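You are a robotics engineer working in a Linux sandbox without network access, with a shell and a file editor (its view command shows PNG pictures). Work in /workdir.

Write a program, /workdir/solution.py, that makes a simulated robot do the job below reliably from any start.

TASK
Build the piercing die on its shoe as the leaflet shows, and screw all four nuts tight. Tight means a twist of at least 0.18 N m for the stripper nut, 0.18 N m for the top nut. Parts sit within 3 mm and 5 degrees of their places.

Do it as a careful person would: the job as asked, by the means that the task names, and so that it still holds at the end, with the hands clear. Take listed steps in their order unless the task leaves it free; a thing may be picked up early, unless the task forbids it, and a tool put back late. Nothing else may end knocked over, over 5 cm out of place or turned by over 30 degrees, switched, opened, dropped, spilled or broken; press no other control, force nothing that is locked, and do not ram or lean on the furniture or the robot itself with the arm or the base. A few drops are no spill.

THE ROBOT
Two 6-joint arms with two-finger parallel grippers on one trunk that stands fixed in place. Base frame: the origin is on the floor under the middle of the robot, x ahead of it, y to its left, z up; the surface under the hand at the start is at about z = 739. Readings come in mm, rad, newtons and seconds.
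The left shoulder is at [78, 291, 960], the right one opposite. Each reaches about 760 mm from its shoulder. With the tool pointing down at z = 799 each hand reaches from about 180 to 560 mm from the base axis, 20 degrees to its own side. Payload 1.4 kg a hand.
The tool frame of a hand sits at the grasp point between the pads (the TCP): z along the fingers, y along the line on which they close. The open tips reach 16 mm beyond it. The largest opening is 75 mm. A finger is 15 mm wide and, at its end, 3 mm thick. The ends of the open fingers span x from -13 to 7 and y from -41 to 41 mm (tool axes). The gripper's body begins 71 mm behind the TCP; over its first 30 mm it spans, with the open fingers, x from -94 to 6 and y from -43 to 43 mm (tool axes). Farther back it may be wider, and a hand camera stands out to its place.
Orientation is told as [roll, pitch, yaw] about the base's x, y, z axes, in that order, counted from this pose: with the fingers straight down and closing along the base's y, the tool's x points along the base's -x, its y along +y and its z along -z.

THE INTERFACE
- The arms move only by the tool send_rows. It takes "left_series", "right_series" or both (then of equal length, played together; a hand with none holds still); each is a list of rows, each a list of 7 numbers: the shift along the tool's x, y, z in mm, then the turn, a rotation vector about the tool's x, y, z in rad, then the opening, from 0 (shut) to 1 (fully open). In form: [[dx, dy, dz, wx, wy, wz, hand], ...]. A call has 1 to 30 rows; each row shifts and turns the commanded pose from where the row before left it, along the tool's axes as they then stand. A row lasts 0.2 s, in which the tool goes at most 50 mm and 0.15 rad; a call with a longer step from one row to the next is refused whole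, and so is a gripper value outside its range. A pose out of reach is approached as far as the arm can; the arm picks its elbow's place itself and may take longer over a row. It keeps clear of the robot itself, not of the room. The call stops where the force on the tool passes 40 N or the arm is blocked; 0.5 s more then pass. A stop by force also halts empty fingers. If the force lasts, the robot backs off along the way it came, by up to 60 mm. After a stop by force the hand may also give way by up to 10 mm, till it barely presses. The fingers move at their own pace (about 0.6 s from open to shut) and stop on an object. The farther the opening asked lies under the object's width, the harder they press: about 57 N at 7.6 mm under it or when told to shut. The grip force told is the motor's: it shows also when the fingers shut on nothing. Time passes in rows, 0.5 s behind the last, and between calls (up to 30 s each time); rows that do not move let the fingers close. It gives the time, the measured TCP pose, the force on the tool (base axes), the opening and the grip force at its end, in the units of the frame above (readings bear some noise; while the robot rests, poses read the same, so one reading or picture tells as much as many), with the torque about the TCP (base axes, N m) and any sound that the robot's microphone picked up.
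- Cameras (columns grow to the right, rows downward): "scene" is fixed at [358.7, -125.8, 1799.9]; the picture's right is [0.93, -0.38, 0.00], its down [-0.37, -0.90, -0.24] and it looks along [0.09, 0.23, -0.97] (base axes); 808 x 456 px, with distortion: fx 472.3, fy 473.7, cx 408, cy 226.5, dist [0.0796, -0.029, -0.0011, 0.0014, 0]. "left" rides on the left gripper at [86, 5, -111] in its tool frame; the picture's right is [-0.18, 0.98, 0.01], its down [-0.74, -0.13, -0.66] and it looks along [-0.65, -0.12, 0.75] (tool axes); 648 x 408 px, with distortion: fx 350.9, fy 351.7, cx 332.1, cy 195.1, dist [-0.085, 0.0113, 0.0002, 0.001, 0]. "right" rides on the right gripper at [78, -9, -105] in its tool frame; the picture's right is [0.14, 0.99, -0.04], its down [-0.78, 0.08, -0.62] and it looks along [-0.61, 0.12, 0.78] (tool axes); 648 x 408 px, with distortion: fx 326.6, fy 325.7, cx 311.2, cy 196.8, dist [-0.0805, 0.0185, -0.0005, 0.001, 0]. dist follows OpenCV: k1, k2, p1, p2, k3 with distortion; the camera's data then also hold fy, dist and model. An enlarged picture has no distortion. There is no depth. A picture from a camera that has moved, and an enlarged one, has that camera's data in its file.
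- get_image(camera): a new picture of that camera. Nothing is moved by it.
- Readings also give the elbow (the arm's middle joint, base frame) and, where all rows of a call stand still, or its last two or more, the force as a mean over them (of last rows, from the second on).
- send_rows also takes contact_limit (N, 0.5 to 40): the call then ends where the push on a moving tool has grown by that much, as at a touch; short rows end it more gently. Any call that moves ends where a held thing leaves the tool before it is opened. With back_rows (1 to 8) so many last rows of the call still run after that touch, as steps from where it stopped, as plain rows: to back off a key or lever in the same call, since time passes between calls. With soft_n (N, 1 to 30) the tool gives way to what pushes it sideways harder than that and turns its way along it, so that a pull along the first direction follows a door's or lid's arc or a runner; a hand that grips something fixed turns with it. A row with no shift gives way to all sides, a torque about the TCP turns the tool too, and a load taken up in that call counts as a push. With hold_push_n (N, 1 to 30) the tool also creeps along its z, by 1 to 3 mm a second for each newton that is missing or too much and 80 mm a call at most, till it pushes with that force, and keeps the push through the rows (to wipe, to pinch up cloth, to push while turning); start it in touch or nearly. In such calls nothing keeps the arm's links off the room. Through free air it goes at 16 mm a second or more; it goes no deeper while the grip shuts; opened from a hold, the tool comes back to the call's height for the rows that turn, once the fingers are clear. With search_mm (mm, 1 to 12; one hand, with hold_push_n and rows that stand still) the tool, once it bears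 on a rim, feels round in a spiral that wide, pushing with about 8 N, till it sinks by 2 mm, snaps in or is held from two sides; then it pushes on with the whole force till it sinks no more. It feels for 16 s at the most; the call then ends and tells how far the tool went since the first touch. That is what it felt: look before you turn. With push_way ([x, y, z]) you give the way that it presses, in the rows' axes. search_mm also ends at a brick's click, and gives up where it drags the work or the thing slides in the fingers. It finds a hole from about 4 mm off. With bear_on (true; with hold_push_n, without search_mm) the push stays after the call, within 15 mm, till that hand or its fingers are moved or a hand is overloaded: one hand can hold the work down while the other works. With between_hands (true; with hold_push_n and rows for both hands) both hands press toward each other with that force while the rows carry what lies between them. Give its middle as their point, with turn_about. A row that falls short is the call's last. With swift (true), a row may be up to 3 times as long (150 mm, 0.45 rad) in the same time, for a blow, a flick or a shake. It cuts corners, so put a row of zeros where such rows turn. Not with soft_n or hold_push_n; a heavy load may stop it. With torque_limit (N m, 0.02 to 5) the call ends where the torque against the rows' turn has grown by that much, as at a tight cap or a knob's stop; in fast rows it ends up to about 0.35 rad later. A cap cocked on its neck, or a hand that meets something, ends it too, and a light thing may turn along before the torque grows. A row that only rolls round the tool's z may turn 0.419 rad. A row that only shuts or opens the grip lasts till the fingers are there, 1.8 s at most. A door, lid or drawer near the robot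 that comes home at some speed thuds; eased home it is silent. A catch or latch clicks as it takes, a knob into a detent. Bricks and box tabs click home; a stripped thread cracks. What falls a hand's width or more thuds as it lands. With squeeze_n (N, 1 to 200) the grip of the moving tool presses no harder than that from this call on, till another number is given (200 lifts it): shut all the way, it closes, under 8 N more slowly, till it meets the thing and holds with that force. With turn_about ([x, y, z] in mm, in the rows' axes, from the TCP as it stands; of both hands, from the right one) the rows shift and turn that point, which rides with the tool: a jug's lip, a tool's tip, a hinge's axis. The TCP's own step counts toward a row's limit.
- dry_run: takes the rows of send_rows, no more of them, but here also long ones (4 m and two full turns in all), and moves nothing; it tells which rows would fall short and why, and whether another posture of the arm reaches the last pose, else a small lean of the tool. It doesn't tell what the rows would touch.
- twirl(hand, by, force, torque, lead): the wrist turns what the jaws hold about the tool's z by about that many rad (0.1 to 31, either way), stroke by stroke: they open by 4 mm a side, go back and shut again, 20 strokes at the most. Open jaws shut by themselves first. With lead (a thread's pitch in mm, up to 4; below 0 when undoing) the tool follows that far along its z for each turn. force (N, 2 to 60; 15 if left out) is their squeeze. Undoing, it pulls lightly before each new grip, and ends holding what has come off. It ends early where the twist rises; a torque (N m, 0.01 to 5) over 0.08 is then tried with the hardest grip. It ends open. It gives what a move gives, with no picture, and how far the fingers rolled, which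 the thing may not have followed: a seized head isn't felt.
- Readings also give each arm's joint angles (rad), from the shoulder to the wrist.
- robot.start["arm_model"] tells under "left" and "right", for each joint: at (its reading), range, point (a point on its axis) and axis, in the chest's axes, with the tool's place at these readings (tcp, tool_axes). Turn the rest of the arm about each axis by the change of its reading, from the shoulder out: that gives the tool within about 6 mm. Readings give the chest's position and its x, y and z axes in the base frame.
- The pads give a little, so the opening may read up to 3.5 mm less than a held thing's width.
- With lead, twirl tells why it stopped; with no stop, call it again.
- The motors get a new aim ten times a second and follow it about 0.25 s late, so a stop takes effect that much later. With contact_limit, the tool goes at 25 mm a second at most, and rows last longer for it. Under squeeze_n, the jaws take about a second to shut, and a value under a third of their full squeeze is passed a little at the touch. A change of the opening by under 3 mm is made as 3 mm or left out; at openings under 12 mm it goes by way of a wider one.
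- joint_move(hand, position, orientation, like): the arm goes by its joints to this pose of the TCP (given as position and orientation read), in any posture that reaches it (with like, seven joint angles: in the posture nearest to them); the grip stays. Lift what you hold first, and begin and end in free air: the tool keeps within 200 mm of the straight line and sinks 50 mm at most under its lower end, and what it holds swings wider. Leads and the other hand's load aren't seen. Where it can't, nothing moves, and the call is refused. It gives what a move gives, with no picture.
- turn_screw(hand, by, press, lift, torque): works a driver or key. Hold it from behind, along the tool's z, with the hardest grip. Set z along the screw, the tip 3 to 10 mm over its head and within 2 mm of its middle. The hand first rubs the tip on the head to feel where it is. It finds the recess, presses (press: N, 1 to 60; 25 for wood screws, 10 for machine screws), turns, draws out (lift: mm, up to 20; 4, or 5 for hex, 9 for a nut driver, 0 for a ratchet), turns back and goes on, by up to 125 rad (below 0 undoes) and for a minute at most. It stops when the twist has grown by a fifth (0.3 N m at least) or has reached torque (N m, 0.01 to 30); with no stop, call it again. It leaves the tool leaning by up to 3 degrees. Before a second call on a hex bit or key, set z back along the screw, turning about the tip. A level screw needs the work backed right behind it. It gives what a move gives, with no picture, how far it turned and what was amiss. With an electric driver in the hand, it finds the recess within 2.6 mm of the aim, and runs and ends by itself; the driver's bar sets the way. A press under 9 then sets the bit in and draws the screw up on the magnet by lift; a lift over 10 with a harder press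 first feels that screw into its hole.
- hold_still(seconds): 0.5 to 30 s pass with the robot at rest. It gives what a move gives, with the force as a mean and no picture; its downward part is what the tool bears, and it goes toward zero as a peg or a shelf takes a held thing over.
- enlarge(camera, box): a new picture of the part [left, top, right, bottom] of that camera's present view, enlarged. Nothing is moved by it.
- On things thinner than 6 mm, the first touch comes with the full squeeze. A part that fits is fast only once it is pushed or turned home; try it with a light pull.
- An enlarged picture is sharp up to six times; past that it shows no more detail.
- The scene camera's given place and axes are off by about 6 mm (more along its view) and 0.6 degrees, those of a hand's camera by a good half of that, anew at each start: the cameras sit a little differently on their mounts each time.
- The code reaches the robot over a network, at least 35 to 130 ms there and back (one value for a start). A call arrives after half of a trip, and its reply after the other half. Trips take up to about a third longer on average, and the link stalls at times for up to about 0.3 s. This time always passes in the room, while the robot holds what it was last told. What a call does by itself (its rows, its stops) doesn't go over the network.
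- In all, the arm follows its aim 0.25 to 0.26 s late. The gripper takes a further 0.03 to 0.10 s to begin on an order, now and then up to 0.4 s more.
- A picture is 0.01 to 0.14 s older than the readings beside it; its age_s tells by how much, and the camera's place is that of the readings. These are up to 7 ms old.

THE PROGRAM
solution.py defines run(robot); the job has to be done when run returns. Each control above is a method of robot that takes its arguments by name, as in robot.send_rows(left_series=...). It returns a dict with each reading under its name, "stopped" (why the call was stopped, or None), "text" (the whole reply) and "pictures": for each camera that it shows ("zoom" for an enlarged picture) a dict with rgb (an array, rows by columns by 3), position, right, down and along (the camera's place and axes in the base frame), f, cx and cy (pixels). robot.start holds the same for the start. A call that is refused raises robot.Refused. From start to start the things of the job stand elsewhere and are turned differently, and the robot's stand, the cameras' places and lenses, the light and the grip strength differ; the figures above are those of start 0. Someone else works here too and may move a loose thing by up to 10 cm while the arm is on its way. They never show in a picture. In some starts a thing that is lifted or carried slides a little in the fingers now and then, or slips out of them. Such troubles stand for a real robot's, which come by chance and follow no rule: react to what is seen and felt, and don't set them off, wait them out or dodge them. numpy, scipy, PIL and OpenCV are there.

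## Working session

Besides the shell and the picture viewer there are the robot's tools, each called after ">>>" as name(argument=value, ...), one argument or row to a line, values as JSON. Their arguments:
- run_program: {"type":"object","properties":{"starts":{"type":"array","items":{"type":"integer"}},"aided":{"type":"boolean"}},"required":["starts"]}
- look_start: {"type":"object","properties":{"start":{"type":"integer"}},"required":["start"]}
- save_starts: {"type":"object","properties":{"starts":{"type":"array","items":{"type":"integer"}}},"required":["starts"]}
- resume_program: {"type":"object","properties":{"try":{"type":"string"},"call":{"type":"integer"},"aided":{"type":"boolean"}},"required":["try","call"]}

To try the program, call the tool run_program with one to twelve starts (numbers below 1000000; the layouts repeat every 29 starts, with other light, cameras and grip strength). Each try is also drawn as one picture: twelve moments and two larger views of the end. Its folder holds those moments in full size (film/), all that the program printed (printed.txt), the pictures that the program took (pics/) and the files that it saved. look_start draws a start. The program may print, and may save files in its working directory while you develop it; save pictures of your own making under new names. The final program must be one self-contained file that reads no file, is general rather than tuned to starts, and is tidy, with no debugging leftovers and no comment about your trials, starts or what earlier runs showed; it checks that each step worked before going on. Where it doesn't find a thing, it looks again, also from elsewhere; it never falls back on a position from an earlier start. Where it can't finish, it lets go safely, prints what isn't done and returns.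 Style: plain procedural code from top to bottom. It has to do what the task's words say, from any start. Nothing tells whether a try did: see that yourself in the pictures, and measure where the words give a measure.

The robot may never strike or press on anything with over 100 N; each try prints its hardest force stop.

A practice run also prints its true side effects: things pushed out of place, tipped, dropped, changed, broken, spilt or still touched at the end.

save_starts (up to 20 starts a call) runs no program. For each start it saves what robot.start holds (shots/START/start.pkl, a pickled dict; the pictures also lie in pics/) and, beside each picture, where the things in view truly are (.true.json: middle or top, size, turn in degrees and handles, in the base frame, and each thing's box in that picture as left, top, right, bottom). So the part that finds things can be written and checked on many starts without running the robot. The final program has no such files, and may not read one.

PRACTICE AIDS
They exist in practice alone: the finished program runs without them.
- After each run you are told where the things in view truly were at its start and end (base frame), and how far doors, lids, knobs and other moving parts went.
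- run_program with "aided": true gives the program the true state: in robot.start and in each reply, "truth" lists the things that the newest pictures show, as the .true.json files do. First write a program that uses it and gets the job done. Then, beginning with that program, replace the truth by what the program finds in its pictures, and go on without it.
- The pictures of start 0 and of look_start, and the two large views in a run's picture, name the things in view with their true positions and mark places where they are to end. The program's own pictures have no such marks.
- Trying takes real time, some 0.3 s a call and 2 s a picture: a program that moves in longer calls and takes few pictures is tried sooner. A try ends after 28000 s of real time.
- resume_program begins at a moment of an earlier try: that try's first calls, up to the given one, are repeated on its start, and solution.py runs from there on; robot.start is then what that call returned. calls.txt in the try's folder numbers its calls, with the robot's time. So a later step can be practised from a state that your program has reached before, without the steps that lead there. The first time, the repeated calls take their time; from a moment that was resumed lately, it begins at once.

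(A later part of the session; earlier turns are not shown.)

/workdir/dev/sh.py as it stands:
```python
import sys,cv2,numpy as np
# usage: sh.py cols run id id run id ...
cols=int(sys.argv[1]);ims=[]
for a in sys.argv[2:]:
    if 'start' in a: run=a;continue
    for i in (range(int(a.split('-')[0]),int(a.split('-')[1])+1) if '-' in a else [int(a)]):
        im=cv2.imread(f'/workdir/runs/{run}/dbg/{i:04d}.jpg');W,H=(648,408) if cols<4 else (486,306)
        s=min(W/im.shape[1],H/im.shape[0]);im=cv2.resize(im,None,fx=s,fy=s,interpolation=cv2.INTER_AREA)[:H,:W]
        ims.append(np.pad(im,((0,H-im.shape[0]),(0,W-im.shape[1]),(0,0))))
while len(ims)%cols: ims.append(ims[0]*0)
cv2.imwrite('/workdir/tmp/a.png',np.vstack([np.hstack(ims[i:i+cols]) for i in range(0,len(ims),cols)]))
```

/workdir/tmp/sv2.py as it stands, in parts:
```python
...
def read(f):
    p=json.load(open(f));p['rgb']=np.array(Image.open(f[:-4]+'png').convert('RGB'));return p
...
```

```bash
cd /workdir && f(){ echo "== $1"; awk -F'[][ ]' "\$2>=$2 && \$2<=$3" runs/$1/log.txt | grep -vE " fit |steer" | cut -c1-$4; }; f 033_start1 228 290 150; f 033_start5 603 622 150; f 032_start3 218 236 150;  f 032_start3 312 362 150
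```

```text
== 033_start1
[228 312]    bear 2 18 18.09 over floor 0.98
[230 312]   miss [ 0.1  0.6 -3.4 -0.1  0.1 -0.4] axis [-0.1  0.1 -2.9] push 18.09
[233 317]    bear 3 28 28.84 over floor -0.67
[236 318]   miss [ 0.1  0.5 -3.1 -0.1  0.3 -0.2] axis [-0.1  0.  -2.7] push 19.5
[239 322]   miss [ 0.7  1.8 -4.   0.3 -0.2 -0.2] axis [-0.1  0.1 -2.3] push 9.44
[241 326]    bear 2 18 19.53 over floor 1.64
[243 326]   miss [ 1.1  1.9 -4.2  0.3 -0.1 -0.2] axis [ 0.2 -0.  -2.2] push 19.53
[245 329]    bear 2 28 28.77 over floor -0.0
[248 331]   miss [ 0.9  1.9 -4.1  0.3 -0.1 -0.1] axis [ 0.1  0.  -2.2] push 21.39
[248 331]   WORK True 89
[248 331]   inserted
[253 339]   ! send_rows stopped in row 2 (right hand): the held thing left the tool; the commanded pose is now the measured one {'stopped in row 2 (ri
[257 347]    bear 4 28 28.8 over floor 0.89
[258 349]   pressed 7
[260 354]    travel right (476,13,826 y10 t20) miss [-1.2 -0.2 -1.5  0.   0.3  0.2]
[262 354]    height 4.69 116
[263 354]    height 4.7 117
[263 354] RAISE inspect Unfinished the die button does not go home at inspect 312
[263 354] FIT die button -12
[263 354] GRIP die button(468,15,19.3 y61 l5) left cost 2.58 take (468,17,791 y61 t1) give (468,15,789 y71 t5)
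[264 358]    travel right (270,-430,976 y-29 t9) miss [-1.1 -0.4  1.1 -0.3  0.1 -0.2]
[265 362]    travel left (468,17,828 y61 t1) miss [-5.1  0.6  0.5 -0.  -0.4 -0.9]
[277 374]   gripped 19.2 of 20.33 die button(475,13,17.6 y61 l5)
[280 378]    travel left (468,15,812 y71 t7) miss [-2.4 -2.4 -0.5 -0.2 -0.2 -0.5]
[285 380]   miss [ -1.    1.5 -18.1   0.4  -0.4  -0.1] axis [ -1.4   0.6 -16.8] push 0.0
[288 382]   miss [ 2.6 -0.8 -4.9  0.5 -0.3 -0. ] axis [ 2.5 -1.  -4.6] push 10.96
== 033_start5
[603 821]    height -0.84 264
[603 821] DONE stripper nut 36 wall 2306
[603 821] CHECKPOINT 7 call 603
[603 821] FIT stripper nut -36
[603 821] GRIP stripper nut(369,-93,-0.0 y0 l0) left cost 1.25 take (370,-92,767 y50 t0) give (475,152,805 y77 t0)
[604 826]    travel left (370,-92,806 y50 t0) miss [ 0.4  0.2  0.4 -0.1  0.1 -0.2]
[610 831]   gripped 21.4 of 22.36 stripper nut(367,-96,1.3 y0 l0)
[613 833]   ! send_rows stopped in row 1 (left hand): the held thing left the tool; the commanded pose is now the measured one {'stopped in row 1 (lef
[613 833] RAISE travel Missing stripper nut at play 111
[613 833] SEEK stripper nut stripper nut(364,-99,13.7 y0 l1)
[614 838]    travel left (270,430,977 y29 t9) miss [-1.2  1.1 -0.1  0.1  0.1  0. ]
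[615 840]    travel right (334,-117,912 y10 t5) miss [ 3.1 -4.1 -3.  -0.4  0.2 -0.4]
[616 840] cand stripper nut (359,-90,0.0 y0 l0) w19 s0.965
[616 840] lying ['stripper nut(359,-90,0.0 y0 l0)'] 276
[617 844]    travel right (360,-96,820 y-40 t15) miss [ 0.7 -2.7 -1.  -0.2  0.3 -0.4]
[618 844] cand stripper nut (358,-87,0.0 y0 l2) w1 s0.977
[618 844] lying ['stripper nut(358,-87,0.0 y0 l2)'] 277
[619 847]    travel right (464,-117,912 y10 t5) miss [ 2.2 -2.5 -0.6 -0.1  0.1 -0.6]
[620 847] cand stripper nut (483,71,47.4 y0 l0) w3 s0.945
[620 847] lying [] 278
[621 853]    travel right (270,-430,977 y-29 t9) miss [-0.4 -2.6  0.4 -0.2 -0.  -0.3]
[622 856]    travel left (387,50,912 y-20 t5) miss [-0.7 -0.8 -0.4  0.   0.2 -0. ]
== 032_start3
[218 278]   miss [-0.   3.5 -4.8  2.9 -1.9  0.3] axis [-0.3  0.1 -4.2] push 10.54
[224 285]   miss [ -6.1 -11.1   0.2  -1.   -0.3  -1.3] axis [-5.9 -7.1 -0.2] push 17.4
[224 285]   inserted
[228 292]   ! send_rows stopped in row 7 (right hand): the held thing left the tool; the commanded pose is now the measured one {'stopped in row 7 (ri
[229 294]    travel right (496,17,810 y30 t25) miss [-0.2  0.2 -0.7  0.1 -0.1 -0. ]
[230 294] FIND_DIE shoe
[231 296]    travel right (418,-11,926 y20 t15) miss [-0.2  0.4 -1.3 -0.1  0.   0.2]
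[232 296] match_die False shoe(490,27,-2.0 y84 l0) 154 cpu 0.38
[233 298]    travel right (502,-30,926 y20 t25) miss [ 1.  -1.2  0.3 -0.2  0.2 -0.2]
[234 298] match_die True shoe(501,69,-2.0 y84 l0) 155 cpu 0.36
[235 298] RAISE height_on_axis Missing die button at height_on_axis 268
[236 298] RAISE height_on_axis Missing die button at height_on_axis 268
[236 298] SEEK die button die button(499,56,12.6 y64 l0)
== 032_start3
[313 395]   miss [ -0.7   0.7 -21.9  -1.   -0.2   0.1] axis [ -0.8   0.1 -22.4] push 0.17
[319 403]   miss [-0.3  0.9  0.6 -0.9 -0.1 -0.2] axis [-0.5  0.1 -0.2] push 12.43
[319 403]   inserted
[323 411]   ! send_rows stopped in row 9 (left hand): the held thing left the tool; the commanded pose is now the measured one {'stopped in row 9 (lef
[323 411]    travel left (508,100,811 y-40 t20) miss [-2.8  3.2 -5.2  1.5  1.1 -8.1]
[325 411]    height -0.05 204
[325 411] DONE strip guide 36 wall 543
[325 411] CHECKPOINT 4 call 325
[325 411] FIT strip guide -36
[325 411] GRIP strip guide(317,250,-0.7 y79 l0) left cost 2.09 take (317,247,745 y79 t20) give (493,35,765 y-94 t20)
[326 416]    travel left (317,247,782 y79 t20) miss [ 1.6  1.3  0.8 -0.  -0.3 -0.2]
[333 422]   gripped 45.0 of 45.72 strip guide(314,253,1.2 y79 l0)
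[336 430]    travel left (493,34,810 y-94 t20) miss [-1.   1.   0.4  0.3  0.  -0. ]
[341 432]   miss [ -2.2  -0.6 -32.   -0.9  -0.2   0.2] axis [ -2.1   0.2 -31.4] push 0.0
[344 435]   miss [  3.8  -1.7 -27.4  -0.4  -0.7  -0. ] axis [  3.9  -0.5 -26.4] push 11.27
[347 437]   miss [ -0.1   0.6 -23.4  -0.   -0.2  -0.1] axis [ -0.2   0.  -23.9] push 0.84
[353 445]   miss [ 0.2  1.3  0.4  0.1 -0.6 -0. ] axis [ 0.1  0.  -0.6] push 12.16
[353 445]   inserted
[357 453]   ! send_rows stopped in row 10 (left hand): the held thing left the tool; the commanded pose is now the measured one {'stopped in row 10 (l
[357 453]    travel left (499,25,812 y-40 t20) miss [ 1.7 -1.5  0.9 -0.  -0.3 -0.2]
[359 453]    height -0.27 220
[359 453] DONE strip guide -36 wall 606
[359 453] CHECKPOINT 5 call 359
[359 453] FIT stripper plate 0
[359 453] GRIP stripper plate(345,-207,16.4 y107 l0) left cost 2.3 take (344,-203,756 y-73 t30) give (496,73,772 y-95 t30)
[360 456]    travel left (344,-203,795 y-73 t30) miss [-1.2 -0.4 -0.1  0.2  0.2 -0.2]
```

```bash
cd /workdir && cat > dev/sum.py <<'E'
import sys,re,glob
# one line per part: calls, work rounds, heights, raises
for d in sorted(glob.glob('/workdir/runs/%s'%sys.argv[1]),key=lambda d:(d.split('_')[0],int(d.split('start')[1]))):
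    out=[];c0=None
    for l in open(d+'/log.txt'):
        m=re.match(r'\[(\d+) (\d+)\] +(.*)',l)
        if not m: continue
        c,t,s=int(m[1]),int(m[2]),m[3]
        if s.startswith('FIT'):
            if c0 is None: c0=c;out.append('| '+''.join(w[:2] for w in s.split()[1:3]))
            else: out.append('again')
        elif s.startswith('WORK'): out.append(('w' if 'True' in s else 'FAIL')+s.split()[2])
        elif s.startswith('RAISE'): out.append('<%s@%s %d>'%(s.split()[2][:4],s.split()[-2],c))
        elif s.startswith('SET_DOWN'): out.append('relay')
        elif s.startswith('FIND_DIE'): out.append('FINDDIE')
        elif s.startswith('!'): out.append('!%d%s'%(c,'slip' if 'left the tool' in s else 'force' if 'force' in s[:120] else ''))
        elif s.startswith('height'): h=s.split()[1]
        elif s.startswith('DONE'): out.append('h%s c%d'%(h,c-c0));c0=None
    print(d.split('/')[-1],c,t,' '.join(out)[-int(sys.argv[2]) if len(sys.argv)>2 else 0:])
E
python3 dev/sum.py '033*' | sed 's/<Unfi@seek [0-9]*>//g'
```

```text
033_start0 694 1156 | dibu w27 h0.79 c57 | dibu w22 h0.03 c52 | stgu w12 h-0.2 c31 | stgu w13 h-0.13 c32 | stpl relay <Unfi@grip_part 308> again w18 h0.0 c74 | stnu w6 <Miss@height_on_axis 388>     
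033_start1 789 1410 | dibu w15 h-0.23 c42 | dibu w89 !253slip <Unfi@inspect 263> again w14 h0.27 c166 | stgu w13 h-0.39 c31 | stgu relay w12 h-0.09 c57 | stpl w15 h0.33 c37 | stnu <Miss@locate 438>     
033_start3 748 1274 | dibu w32 h-0.22 c60 | dibu FAIL64 w33 h0.01 c128 | stgu w13 h0.01 c32 | stgu w13 h-0.0 c33 | stpl w12 h0.36 c34 | stnu w6 <Miss@height_on_axis 456>     
033_start5 934 1530 FINDDIE | dibu w16 h-0.23 c43 | dibu w27 h-0.53 c55 | stgu w16 h-0.05 c34 | stgu w12 h-0.25 c34 | stpl relay w11 h-0.12 c54 | stnu w6 <Unfi@screw_down 496> again h-0.84 c279 | stnu !613slip <Miss@play 613>     
033_start9 804 1433 | dibu w14 h-0.06 c43 | dibu relay w15 h-0.37 c64 | stgu w13 h0.81 c32 | stgu w12 h-0.33 c31 | stpl FAIL7 w38 h0.35 c73 | stnu w10 h-0.64 c104 | stnu w6 <Miss@height_on_axis 517>     
033_start12 609 957 | dibu w22 h-0.01 c49 | dibu w15 h0.08 c44 | stgu w12 h-0.21 c38 | stgu w12 h0.27 c31 | stpl <Miss@locate 267> again w11 h-0.41 c37 | stnu <Miss@locate 307>     
033_start17 375 728 | dibu !117slip <Miss@play 117>     
033_start19 689 1211 | dibu w20 h-0.14 c44 | dibu w14 h-0.36 c38 | stgu w15 h-0.27 c36 | stgu w19 h-0.09 c40 | stpl w14 h0.17 c35 | stnu <Miss@locate 332>     
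```

```bash
cd /workdir && f(){ echo "== $1"; awk -F'[][ ]' "\$2>=$2 && \$2<=$3" runs/$1/log.txt | grep -vE " fit |steer" | cut -c1-$4; }; f 033_start1 145 228 130;  f 033_start1 288 320 130; f 033_start0 103 245 130
```

```text
== 033_start1
[145 217]    height -0.23 56
[145 217] DONE die button 12 wall 277
[145 217] CHECKPOINT 2 call 145
[145 217] FIT die button -12
[145 217] GRIP die button(515,-281,0.0 y-0 l0) right cost 1.89 take (513,-281,772 y-0 t15) give (474,9,790 y61 t15)
[146 222]    travel left (270,430,976 y29 t9) miss [-1.6  0.7 -1.7 -0.1 -0.2 -0.3]
[147 225]    travel right (513,-281,808 y-0 t15) miss [ 0.7  1.4  1.1  0.4  0.  -0.1]
[154 230]   gripped 18.9 of 20.33 die button(520,-277,-4.1 y-0 l0)
[157 238]    travel right (474,10,813 y61 t15) miss [-0.6  0.4  1.  -0.1 -0.1 -0.3]
[162 241]   miss [ -1.3   2.4 -11.2   0.2  -0.2  -0.3] axis [-1.9  0.9 -9.7] push 0.0
[165 244]   miss [-0.7  1.4 -4.4  0.2 -0.1 -0.3] axis [-1.1  0.5 -3.6] push 9.43
[168 246]   miss [ 0.4 -0.2 -4.9  0.1 -0.3 -0.4] axis [ 0.5 -0.2 -4.9] push 8.53
[172 251]   miss [ 1.1  0.2 -5.3 -0.1 -0.2 -0.4] axis [ 0.9 -0.4 -4.8] push 11.3
[176 255]   miss [-0.4 -0.7 -2.  -0.1  0.2 -0.4] axis [-0.1  0.  -2.7] push 8.35
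[179 260]    bear 3 18 20.89 over floor -0.62
[181 260]   miss [-0.6 -0.7 -2.  -0.2  0.1 -0.3] axis [-0.3  0.1 -2.8] push 20.89
[183 264]    bear 2 28 28.07 over floor -0.69
[186 266]   miss [-0.4 -0.8 -1.8 -0.3  0.3 -0.3] axis [-0.1  0.  -2.6] push 20.53
[189 269]   miss [ 1.7 -0.1 -6.7 -0.1  0.1 -0.5] axis [ 1.4 -0.6 -6.2] push 11.85
[192 272]   miss [ 1.4 -0.7 -6.  -0.1 -0.3 -0.5] axis [ 1.4 -0.6 -6.1] push 7.66
[196 276]   miss [-0.3 -0.5 -2.3 -0.1 -0.1 -0.4] axis [-0.1  0.  -2.7] push 9.1
[197 279]    bear 1 18 18.3 over floor 1.03
[199 279]   miss [-0.2 -0.5 -2.5 -0.2  0.  -0.4] axis [ 0.1 -0.  -3. ] push 18.3
[202 284]    bear 3 28 28.61 over floor -1.27
[205 286]   miss [-0.3 -0.5 -2.4 -0.1  0.1 -0.4] axis [-0.1  0.  -2.9] push 20.51
[208 289]   miss [ 0.2  0.7 -3.7  0.1 -0.2 -0.4] axis [-0.1  0.  -3. ] push 11.21
[210 293]    bear 2 18 20.39 over floor 1.13
[212 293]   miss [ 0.2  0.8 -3.3 -0.1 -0.  -0.5] axis [-0.2  0.1 -2.5] push 20.39
[214 296]    bear 2 28 28.85 over floor -0.16
[217 298]   miss [ 0.2  1.  -3.6 -0.3  0.3 -0.4] axis [-0.2  0.1 -2.7] push 21.0
[220 302]   miss [-0.3  1.  -7.3 -0.1 -0.  -0.5] axis [-0.6  0.3 -6.6] push 10.87
[223 305]   miss [-0.7  0.  -6.4 -0.  -0.  -0.5] axis [-0.6  0.3 -6.6] push 13.47
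[226 308]   miss [ 0.1  0.6 -3.   0.1  0.  -0.4] axis [-0.1  0.1 -2.4] push 8.92
[228 312]    bear 2 18 18.09 over floor 0.98
== 033_start1
[288 382]   miss [ 2.6 -0.8 -4.9  0.5 -0.3 -0. ] axis [ 2.5 -1.  -4.6] push 10.96
[292 387]   miss [-0.2 -0.8 -1.7 -0.4  0.   0. ] axis [ 0.1 -0.1 -2.6] push 6.97
[294 390]    bear 2 10 11.77 over floor -0.92
[296 390]   miss [-0.1 -0.7  0.1 -0.2 -0.   0. ] axis [ 0.2 -0.1 -0.7] push 11.77
[296 390]   WORK True 14
[296 390]   inserted
[306 407]    bear 6 28 28.76 over floor -9.22
[307 409]   pressed 9
[309 414]    travel left (480,15,831 y10 t25) miss [-1.2 -1.5 -0.3 -0.1 -0.1 -0.3]
[311 414]    height 0.27 139
[311 414] DONE die button -12 wall 715
[311 414] CHECKPOINT 3 call 311
[311 414] FIT strip guide 36
[311 414] GRIP strip guide(340,-12,0.0 y115 l0) left cost 1.42 take (341,-13,765 y-65 t0) give (483,60,790 y81 t0)
[312 418]    travel left (341,-13,803 y-65 t0) miss [-0.1  0.   0.  -0.  -0.5 -0.3]
[318 423]   gripped 44.1 of 45.18 strip guide(345,-13,1.1 y115 l0)
== 033_start0
[103 147] cand die button (584,3,0.0 y-0 l1) w104 s0.969 (418,-254,0.0 y-0 l1) w43 s0.960 (573,-13,0.0 y0 l1) w8 s0.938
[103 147] cand strip guide (455,234,0.0 y110 l1) w58 s1.000 (425,36,-0.0 y150 l1) w54 s1.000
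[103 147] cand stripper plate (518,-86,16.0 y3 l0) w208 s1.000 (506,-100,16.0 y5 l4) w6 s1.000 (496,-86,16.0 y2 l1) w5 s1.000
[103 147] cand stripper nut (544,214,0.0 y-0 l0) w68 s0.972 (344,101,0.0 y0 l0) w35 s0.976 (549,-601,0.0 y0 l1) w1 s0.960
[103 147] cand pillar rack (663,367,-0.0 y103 l1) w31 s1.000
[103 147] cand die spring (391,129,-0.0 y-0 l0) w83 s1.000 (499,432,0.0 y-0 l2) w46 s1.000
[103 147] cand punch plate (630,141,-0.0 y122 l0) w243 s1.000
[103 147] cand punch rack (661,-131,0.0 y121 l1) w168 s1.000
[103 147] cand backing plate (511,331,-0.0 y67 l0) w28 s1.000
[103 147] cand top nut (429,115,-0.0 y0 l1) w58 s1.000 (362,-53,-0.0 y0 l0) w19 s1.000
[103 147] SURVEY ['shoe(532,72,0.0 y84 l0)', 'die button(584,3,0.0 y-0 l0)', 'stripper nut(544,214,0.0 y-0 l0)', 'punch plate(630,
[103 147] CHECKPOINT survey call 103
[103 147] FIT die button 12
[103 147] GRIP die button(584,3,0.0 y-0 l0) left cost 6.5 take (580,5,760 y-30 t30) give (533,89,777 y-86 t30)
[104 152]    travel left (580,5,795 y-30 t30) miss [-0.7 -0.8  1.5 -0.2  0.2 -0.5]
[114 161]   gripped 18.4 of 19.82 die button(581,4,4.4 y-0 l0)
[117 166]    travel left (532,90,799 y-86 t31) miss [ 0.7  1.  -1.6  0.6  0.1  0.6]
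[122 168]   miss [ -0.3   0.4 -12.    0.2   0.1   0.1] axis [ -0.3  -0.  -12.2] push 0.0
[125 170]   miss [ 0.2 -0.1 -7.8  0.6 -0.3  0.2] axis [ 0.2  0.  -7.7] push 8.12
[128 173]   miss [-0.3  1.4 -6.8  0.7  0.1  0.1] axis [-0.3  0.  -7.5] push 10.81
[131 175]   miss [ 1.2  1.6 -6.2  0.2 -0.5  0.3] axis [ 1.3  0.1 -7. ] push 8.7
[134 178]   miss [ 1.3  2.3 -5.6  0.2 -0.5  0.6] axis [ 1.4  0.1 -6.7] push 9.53
[137 180]   miss [ 0.2  0.5 -5.3 -0.2 -0.5  0.4] axis [ 0.3  0.  -5.6] push 7.05
[140 183]   miss [ 1.6  0.7 -5.4 -0.  -0.5  0.3] axis [ 1.7  0.1 -5.7] push 8.6
[143 186]   miss [-0.4  0.  -3.1 -0.3 -0.   0.6] axis [-0.4 -0.  -3.1] push 6.51
[144 187]    bear 1 10 11.32 over floor 0.81
[146 187]   miss [-0.4  0.2 -1.3  0.1 -0.4  0.1] axis [-0.4 -0.  -1.4] push 11.32
[146 187]   WORK True 27
[146 187]   inserted
[155 202]    bear 5 28 29.69 over floor -2.55
[156 204]   pressed 8
[158 208]    travel left (538,79,818 y-30 t20) miss [ 0.1 -0.2  0.4 -0.4 -0.  -0. ]
[160 208]    height 0.79 66
[160 208] DONE die button 12 wall 261
[160 208] CHECKPOINT 2 call 160
[160 208] FIT die button -12
[160 208] GRIP die button(418,-254,0.0 y-0 l0) right cost 5.89 take (415,-251,760 y-50 t30) give (527,56,777 y64 t30)
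[161 213]    travel left (270,430,964 y29 t9) miss [-1.6 -0.5  0.9 -0.1  0.   0.2]
[162 215]    travel right (415,-251,795 y-50 t30) miss [-0.3  0.9  0.8  0.   0.2  0.1]
[169 220]   gripped 18.4 of 19.82 die button(422,-249,-1.2 y-0 l0)
[172 228]    travel right (527,55,800 y64 t30) miss [ 0.3 -2.2  1.9 -0.2 -0.2 -0.6]
[177 230]   miss [ 1.1 -0.9 -7.1 -0.1 -0.3 -0.8] axis [ 1.3 -0.5 -7.3] push 0.0
[181 234]   miss [ 0.1 -1.7 -5.6 -0.6 -0.3 -0.8] axis [ 0.6 -0.2 -6.5] push 9.26
[185 238]   miss [ 0.6 -1.3 -5.2 -0.4 -0.4 -0.8] axis [ 0.9 -0.3 -5.8] push 9.85
[188 240]   miss [ 0.1 -0.8 -2.7 -0.1 -0.4 -0.6] axis [ 0.3 -0.1 -3.1] push 6.72
[190 243]    bear 2 10 11.31 over floor -0.47
[192 243]   miss [-0.3 -0.7 -1.7 -0.  -0.4 -0.6] axis [-0.   0.  -2.1] push 11.31
[194 246]    bear 2 18 19.08 over floor -1.58
[196 246]   miss [-0.2 -0.7  0.1 -0.5 -0.7 -0.8] axis [ 0.  -0.  -0.3] push 19.08
[196 246]   WORK True 22
[196 246]   inserted
[205 262]    bear 5 28 30.08 over floor -0.1
[208 267]   pressed 10
[210 271]    travel right (527,57,815 y20 t35) miss [-0.9 -0.6 -3.1 -0.1  0.3  0.4]
[212 271]    height 0.03 92
[212 271] DONE die button -12 wall 362
[212 271] CHECKPOINT 3 call 212
[212 271] FIT strip guide 36
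[212 271] GRIP strip guide(455,234,0.0 y110 l0) left cost 1.87 take (456,232,754 y-70 t5) give (534,112,778 y84 t5)
[213 276]    travel right (270,-430,964 y-29 t9) miss [ 2.3 -1.3 -0.9  0.1 -0.2  0.2]
[214 280]    travel left (456,232,791 y-70 t5) miss [ 0.6 -0.3 -1.3 -0.3 -0.3  0.1]
[220 284]   gripped 43.2 of 44.05 strip guide(457,231,-0.6 y111 l0)
[223 292]    travel left (535,111,822 y84 t6) miss [ 1.1  0.8 -0.7  0.4  0.2 -0.1]
[228 294]   miss [ -1.3  -1.  -31.7   1.9   0.   -0.3] axis [ -1.1   0.1 -33.7] push 0.0
[232 297]   miss [ -0.2   0.5 -19.8   0.7   0.3  -0.2] axis [ -0.2   0.1 -19. ] push 0.04
[235 303]    bear 3 10 10.9 over floor -1.4
[237 303]   miss [ 0.1 -0.5  0.9  1.5 -0.  -0.3] axis [ 0.2 -0.   0.2] push 10.9
[237 303]   WORK True 12
[237 303]   inserted
[241 311]    travel left (539,111,821 y30 t20) miss [ 0.3 -1.1 -0.  -0.1  0.1 -0. ]
[243 311]    height -0.2 112
[243 311] DONE strip guide 36 wall 418
[243 311] CHECKPOINT 4 call 243
[243 311] FIT strip guide -36
[243 311] GRIP strip guide(425,36,-0.0 y150 l0) left cost 5.49 take (427,35,754 y-30 t5) give (527,38,776 y84 t5)
[244 314]    travel left (427,35,791 y-30 t5) miss [-0.1 -0.6 -0.1  0.2 -0.2  0.3]
```

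```bash
cd /workdir && awk -F'[][ ]' '$2>=147 && $2<=156 || $2>=246 && $2<=272' runs/033_start1/log.txt | cut -c1-130; sed -n '249,258p' runs/033_start1/calls.txt
```

```text
[147 225]    travel right (513,-281,808 y-0 t15) miss [ 0.7  1.4  1.1  0.4  0.  -0.1]
[148 225]    fit [57] die button share 0.8 103 d [ 4.59  1.29 -3.96  0.    0.    0.  ]
[148 225]    fit [58] die button share 0.8 103 d [ 4.57  1.29 -3.95  0.    0.    0.  ]
[148 225]    fit [59] die button share 0.8 103 d [ 4.58  1.29 -3.96  0.    0.    0.  ]
[149 226]    steer 1 [ 1.1 -1.1 -0.1 -0.3 -0.2  0.1]
[150 226]    fit [60] die button share 0.73 103 d [ 0.42  1.45 -0.22  0.    0.    0.  ]
[151 228]    steer 1 [-1.6  0.2  0.1 -0.   0.2 -0.1]
[152 228]    fit [61] die button share 0.69 103 d [0.4  0.94 0.04 0.   0.   0.  ]
[153 229]    steer 1 [ 0.1 -1.  -0.9 -0.1 -0.2  0.3]
[154 230]   gripped 18.9 of 20.33 die button(520,-277,-4.1 y-0 l0)
[156 232]    fit [62] die button share 0.73 70 d [-0.52 -0.04  0.26 -0.05 -0.06  0.  ]
[247 331]    fit [111] shoe share 0.62 270 d [ 0.28 -0.35 -0.53 -0.02  0.86 -0.03]
[248 331]    fit [112] die button share 0.78 50 d [ 0.    0.   -0.04  0.   -0.14  0.  ]
[248 331]   miss [ 0.9  1.9 -4.1  0.3 -0.1 -0.1] axis [ 0.1  0.  -2.2] push 21.39
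[248 331]   WORK True 89
[248 331]   inserted
[253 339]   ! send_rows stopped in row 2 (right hand): the held thing left the tool; the commanded pose is now the measured one {'
[257 347]    bear 4 28 28.8 over floor 0.89
[258 349]   pressed 7
[260 354]    travel right (476,13,826 y10 t20) miss [-1.2 -0.2 -1.5  0.   0.3  0.2]
[261 354]    fit [113] shoe share 0.54 406 d [ 1.23  1.15  5.15 -0.05  0.26 -0.01]
[261 354]    fit [114] shoe share 0.54 406 d [ 1.23  1.14  5.16 -0.06  0.26 -0.02]
[261 354]    fit [115] shoe share 0.36 410 d [ 5.97  4.19  0.79  0.09 -2.07  0.23]
[262 354]    height 4.69 116
[263 354]    height 4.7 117
[263 354] RAISE inspect Unfinished the die button does not go home at inspect 312
[263 354] FIT die button -12
[263 354] GRIP die button(468,15,19.3 y61 l5) left cost 2.58 take (468,17,791 y61 t1) give (468,15,789 y71 t5)
[264 358]    travel right (270,-430,976 y-29 t9) miss [-1.1 -0.4  1.1 -0.3  0.1 -0.2]
[265 362]    travel left (468,17,828 y61 t1) miss [-5.1  0.6  0.5 -0.  -0.4 -0.9]
[266 362]    fit [118] die button share 0.66 77 d [ 7.13 -1.8  -2.91  0.05  0.19 -0.02]
[266 362]    fit [119] die button share 0.66 77 d [ 7.2  -1.74 -3.04  0.04  0.16 -0.01]
[266 362]    fit [120] die button share 0.65 78 d [ 6.51 -2.31 -1.62  0.12  0.46 -0.04]
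[268 365]    steer 2 [ 0.6 -1.1 -2.1  0.1  0.3  0.4]
[269 365]    fit [121] die button share 0.67 79 d [-0.37 -0.43  1.83  0.02  0.08 -0.01]
[270 367]    steer 1 [ 0.6 -0.8  1.1 -0.  -0.1 -0.3]
[271 367]    fit [122] die button share 0.67 79 d [-0.17  0.03 -0.5   0.02  0.06 -0.  ]
249 333.5 s send_rows
250 334.9 s send_rows
251 336.4 s send_rows
252 338.4 s send_rows
253 339.4 s send_rows
254 341.5 s send_rows
255 343.4 s send_rows
256 345.2 s send_rows
257 346.8 s send_rows
258 348.9 s send_rows
```

```bash
cd /workdir && python3 dev/sh.py 3 033_start1 62 111 112 113 116 122; python3 - <<'E'
import sys
exec(open('/workdir/tmp/sv2.py').read())
E
grep CALIB runs/033_start1/log.txt | cut -c1-260
```

```text
[36 49] CALIB left True 13 off [-0.   -0.08  0.78 -1.46  2.28 -0.45] mount [-6.82 -1.15 10.08  0.02 -0.03 -0.04] k 1.0219 table 742.12 shoe(486,36,0.0 y82 l0)
[69 94] CALIB right True 26 off [-0.76  1.26 -1.55  5.08 -1.51 -1.82] mount [ 6.23 -5.    1.21 -0.12  0.13  0.17] k 1.0267 table 745.54 shoe(477,23,0.0 y81 l0)
```

View /workdir/tmp/a.png

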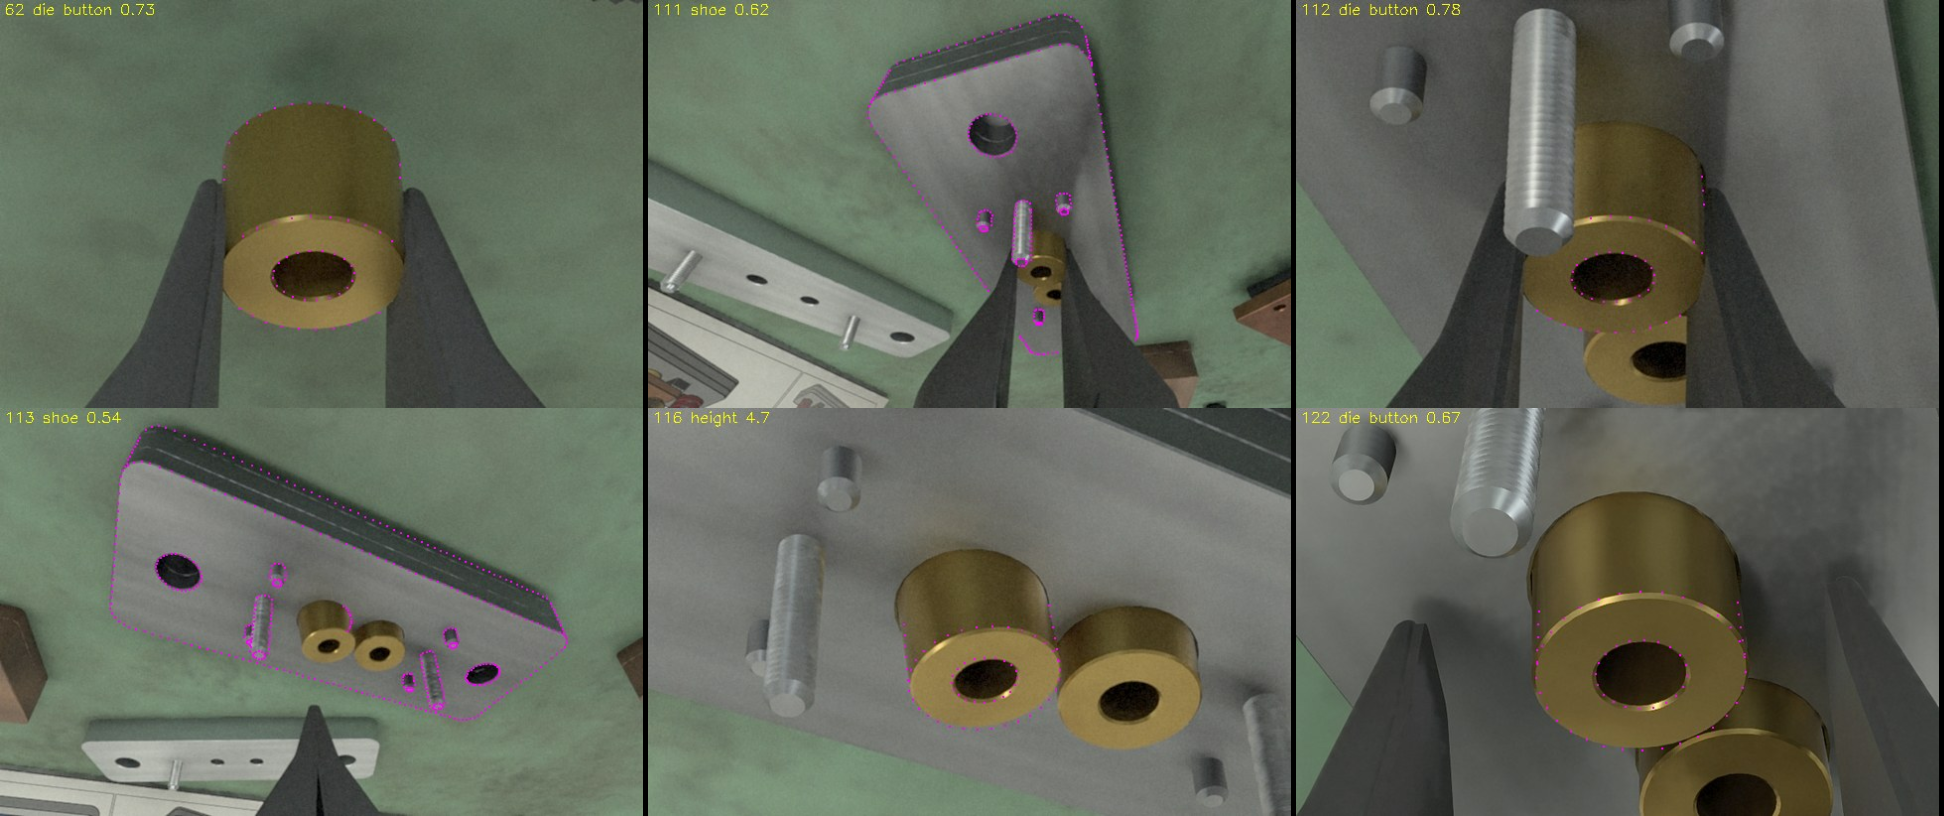

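```bash
cd /workdir && cat dev/ed.py && cat solution.py && cat src/60_plan.py
```

```text
def sub(path,old,new,cnt=1):
    path='/workdir/'+path
    s=open(path).read();assert old in s,(path,old);open(path,'w').write(s.replace(old,new,cnt))
def func(path,name,new):
    """replace top-level def name by new text (or append)"""
    import re
    path='/workdir/'+path;s=open(path).read()
    m=re.search(r'^def %s\(.*?(?=^\S|\Z)'%name,s[:],re.S|re.M)
    if m:
        i=m.start();j=re.search(r'^[^\s)]',s[i+1+s[i:].index('\n'):],re.M);j=len(s) if j is None else i+1+s[i:].index('\n')+j.start()
        s=s[:i]+(new.strip('\n')+('\n\n\n' if j<len(s) else '\n') if new else '')+s[j:]
    else: s=s.rstrip('\n')+'\n\n\n'+new.strip('\n')+'\n'
    open(path,'w').write(s)
SRC='/workdir/src'
exec(open('/workdir/dev/hooks.py').read())
D.limit=6600
run=guarded(job)

# ---------------------------------------------------------- choosing grasps

TILTS = np.radians(np.arange(-45, 61, 5))
YAWS = np.radians(np.arange(0, 360, 10))
HALF_TURN = upright((0, 0, 0), np.pi)


def grasp_frames(grip):
    """The tool's poses in a part's frame for one of its grips, by yaw and tilt."""
    x, y, height, _, closing = grip
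    yaws = YAWS if closing is None else [closing, closing + np.pi]
    tilted = np.array([frame(axes=tool_axes(0, tilt)) @ frame(-TIP - [6 * np.sin(tilt), 0, 0]) for tilt in TILTS])
    return np.array([upright(np.array([x, y, height]) * world.scale, yaw) for yaw in yaws])[:, None] @ tilted


def off_bench(points):
    """How far points lie outside the stretch of bench on which the parts were laid out."""
    return (points @ PRISM_FACES[:16].T - world.bench).max(-1)


def pose_costs(arm, poses, opening, rise, things):
    """How awkward each pose is, and the same one higher by rise; infinite where it cannot be taken."""
    margin = np.minimum(joint_margin(arm, poses), joint_margin(arm, shifted(poses, rise * UP)))
    room, far_room, overhang = np.zeros((3, *margin.shape))
    balls = hand_points(arm, opening)
    body, fingers = balls[balls[:, 3] > 0], balls[balls[:, 3] == 0]
    usable = (margin > .015) & (poses[..., 2, :3] @ TIP + poses[..., 2, 3] > world.table - .5)
    far_room[usable] = clearance(poses[usable], body, things)
    usable = far_room > 0
    room[usable] = clearance(shifted(poses[usable], 3 * UP), fingers, things, bench=False)
    points = body[:, :3] @ poses[usable][:, :3, :3].transpose(0, 2, 1) + poses[usable][:, None, :3, 3]
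    overhang[usable] = ((off_bench(points) + body[:, 3] - .6 * (points[..., 2] - world.table)) * (points[..., 0] > 300)).max(1)
    costs = 6 * np.exp(-margin / .07) + 10 * np.exp(-room / 2.5) + 6 * np.exp(-far_room / 6) + np.clip(overhang / 15 - 3, 0, 4)
    return np.where(room > .5, costs + world.variety * world.chance.random(costs.shape), np.inf)


def clockwise_room(costs):
    """How far the hand can turn clockwise from each yaw."""
    free = np.array([np.roll(costs < 9, count, 0) for count in range(len(YAWS))])
    return np.cumprod(free, 0)[1:].sum(0) * YAWS[1]


def lift_for(thing):
    """How far a part is drawn straight up when it is taken."""
    return 37 if thing.kind in ('guide pillar', 'headed punch') else 15


def best_grasp(thing, goal, rise, fetching=False):
    """The hand and grasp with which a thing is best taken to a goal and lowered onto it by rise, or None."""
    best = None
    form = thing.shape
    for rank, grip in enumerate(form.grips + form.handles * fetching):
        frames = grasp_frames(grip)
        width = grip[3] * world.scale
        opening = min(FULL_OPENING, width + 18)
        for arm in arms.values():
            taking = pose_costs(arm, thing.pose @ frames, opening, lift_for(thing), world.things) + min(rank, 1)
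            taking += 6 * (TILTS - .1) ** 2 + world.variety * world.chance.random()
            if not fetching:
                steepness = unit((frames[0] @ arm.mount)[:, :3, 3])[:, 2]       # a flat view does not show the fit well
                taking += np.where(TILTS > -.2, np.exp((.55 - steepness) / .075), np.inf)
            for end in [] if np.isinf(taking).all() else [goal] if form.circular else [goal, goal @ HALF_TURN]:
                giving = pose_costs(arm, end @ frames, width + 3, rise, obstacles(thing))
                if thing.kind.endswith('nut') and not fetching:
                    sweep = clockwise_room(giving)
                    giving = np.where(sweep > 1, giving + 8 * np.exp(-sweep), np.inf)
                total = giving + (taking.min(0) if form.circular else taking)
                give, tilt = np.unravel_index(total.argmin(), total.shape)
                hold = frames[taking[:, tilt].argmin() if form.circular else give, tilt]
                if total.min() < (best.cost if best else np.inf):
                    best = Record(cost=total.min(), arm=arm, thing=thing, frame=hold, width=width, opening=opening,
                                  goal=end @ frames[give, tilt] @ inverse(hold))
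    return best


def best_strokes(nut):
    """The hand, its pose from the nut's foot and the sweep with which a nut is best turned."""
    grip = nut.shape.grips[0]
    frames = grasp_frames(grip)
    plans = []
    for arm in arms.values():
        costs = pose_costs(arm, shifted(frames, nut.pose[:3, 3] - 6 * UP), grip[3] * world.scale + 9, 22, obstacles(nut))
        sweeps = clockwise_room(costs)
        worth = sweeps - 3 * (TILTS - .15) ** 2
        best = np.unravel_index(worth.argmax(), worth.shape)
        plans.append(Record(worth=worth[best], arm=arm, frame=frames[best], sweep=sweeps[best]))
    return max(plans, key=lambda plan: plan.worth)


def free_spots(thing, radius=0.):
    """Upright poses on the bench at which a thing, or a disc of that radius, keeps clear of all others, and their room."""
    long, wide, corner = np.maximum(solids_of(thing)[0, 2:5], radius)
    places = np.array([(x, y, world.table) for x in range(280, 560, 20) for y in range(-340, 350, 20)])
    places = places[off_bench(places) < 10 - long / 3]
    poses = np.array([upright(place, yaw) for place in places for yaw in YAWS[:1 if thing.shape.circular or radius else 18:3]])
    rim = np.vstack([outline(0, 0, long * part, wide * part, corner * part, 0, 8)[0] for part in (1, .5)])
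    room = clearance(poses, np.c_[rim, np.zeros(len(rim))], obstacles(thing), bench=False)
    return poses[room > 8], room[room > 8]


def best_spot(arm):
    """Where the held part is best put down."""
    spots, room = free_spots(arm.held)
    turns = np.array([upright((0, 0, 0), yaw) for yaw in YAWS[::6 if arm.held.shape.circular else 18]])
    poses = spots[:, None] @ turns
    costs = pose_costs(arm, poses @ inverse(arm.hold), arm.width + 18, 15, obstacles(arm.held))
    costs += ((length(spots[:, :2, 3] - [370, 0]) - 6 * room) / 50)[:, None]
    if np.isinf(costs).all():
        raise Unfinished('there is no room to put the %s down' % arm.held.kind)
    return poses[np.unravel_index(costs.argmin(), costs.shape)]


def best_relay(thing, goal, rise):
    """A grasp that takes a thing to a free spot from which it can be taken to its goal, or None."""
    spots, room = free_spots(thing)
    costs = length(spots[:, :2, 3] - [370, 0]) - 6 * room + 40 * abs(spots[:, 1, 0])
    start, best = thing.pose, None
    for _ in range(25):
        if not np.isfinite(costs).any() or best and best.cost < 14:
            break
        spot = spots[costs.argmin()]
        costs[(length(spots[:, :2, 3] - spot[:2, 3]) < 50) & (spots[:, 0, 0] == spot[0, 0])] = np.inf
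        first = best_grasp(thing, spot, 15, True)
        thing.pose = spot
        second = first and best_grasp(thing, goal, rise)
        thing.pose = start
        if second and (not best or first.cost + second.cost < best.cost):
            first.cost += second.cost
            best = first
    return best


def best_tumble(thing):
    """A grasp that gives a fallen part a quarter turn toward upright, or else takes it to where that can be done; or None."""
    waist, width = np.array(thing.shape.waist) * world.scale
    tall, upside_down = thing.shape.top > 30, lean_of(thing.pose) > 2.4
    opening = min(FULL_OPENING, width + 18)
    point = carry(thing.pose, waist * UP)
    height = point[2] - box_corners(thing)[:, 2].min()
    frames = shifted(grasp_frames((0, 0, 0, 0, 0))[0], -min(4.5, height - 2.5) * UP)
    yaws = YAWS if upside_down else yaw_of(thing.pose) + np.array([0, np.pi])
    takes = np.array([upright(point, yaw) for yaw in yaws])[:, None] @ frames
    spots = np.array([spot @ upright((0, 0, 0), yaw) for spot in free_spots(thing, 15 + waist / 2)[0][::3] for yaw in YAWS[::3]])
    leans = np.arctan2(thing.pose[0, 2] * np.cos(yaws) + thing.pose[1, 2] * np.sin(yaws), thing.pose[2, 2])
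    left = abs(abs(wrapped(leans[:, None, None] + TILTS[:, None] - TILTS)) - upside_down * np.pi / 2)
    left = np.where(left < (.05 if tall else .28 if upside_down else .45), 12 * left, np.inf)
    plans = []
    for arm in arms.values():
        taking = pose_costs(arm, takes, opening, 15, world.things)
        gives, moves = (shifted(spots[:, None] @ frames, (rise + 3) * UP) for rise in (max(waist, width / 2 * upside_down), height))
        giving, moving = (pose_costs(arm, poses, opening, 15, obstacles(thing)) + length(spots[:, None, :2, 3] - [400, 0]) / 100
                          for poses in (gives, moves))
        total = taking[:, :, None] + giving.min(0) + left
        yaw, first, last = np.unravel_index(total.argmin(), total.shape)
        plans.append((total.min(), arm, takes[yaw, first], gives[giving[:, last].argmin(), last]))
        later = (moving[:, :, None] + giving.min(0) + left[:, None]).min((2, 3))
        total = taking[:, None] + moving + later[:, :, None] + 6 * TILTS ** 2 + 5
        yaw, spot, tilt = np.unravel_index(total.argmin(), total.shape)
        plans.append((total.min(), arm, takes[yaw, tilt], moves[spot, tilt]))
    cost, arm, take, give = min(plans, key=lambda plan: plan[0])
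    if np.isfinite(cost):
        return Record(cost=cost, arm=arm, thing=thing, frame=inverse(thing.pose) @ take, width=width, opening=opening,
                      goal=give @ inverse(take) @ thing.pose)
```

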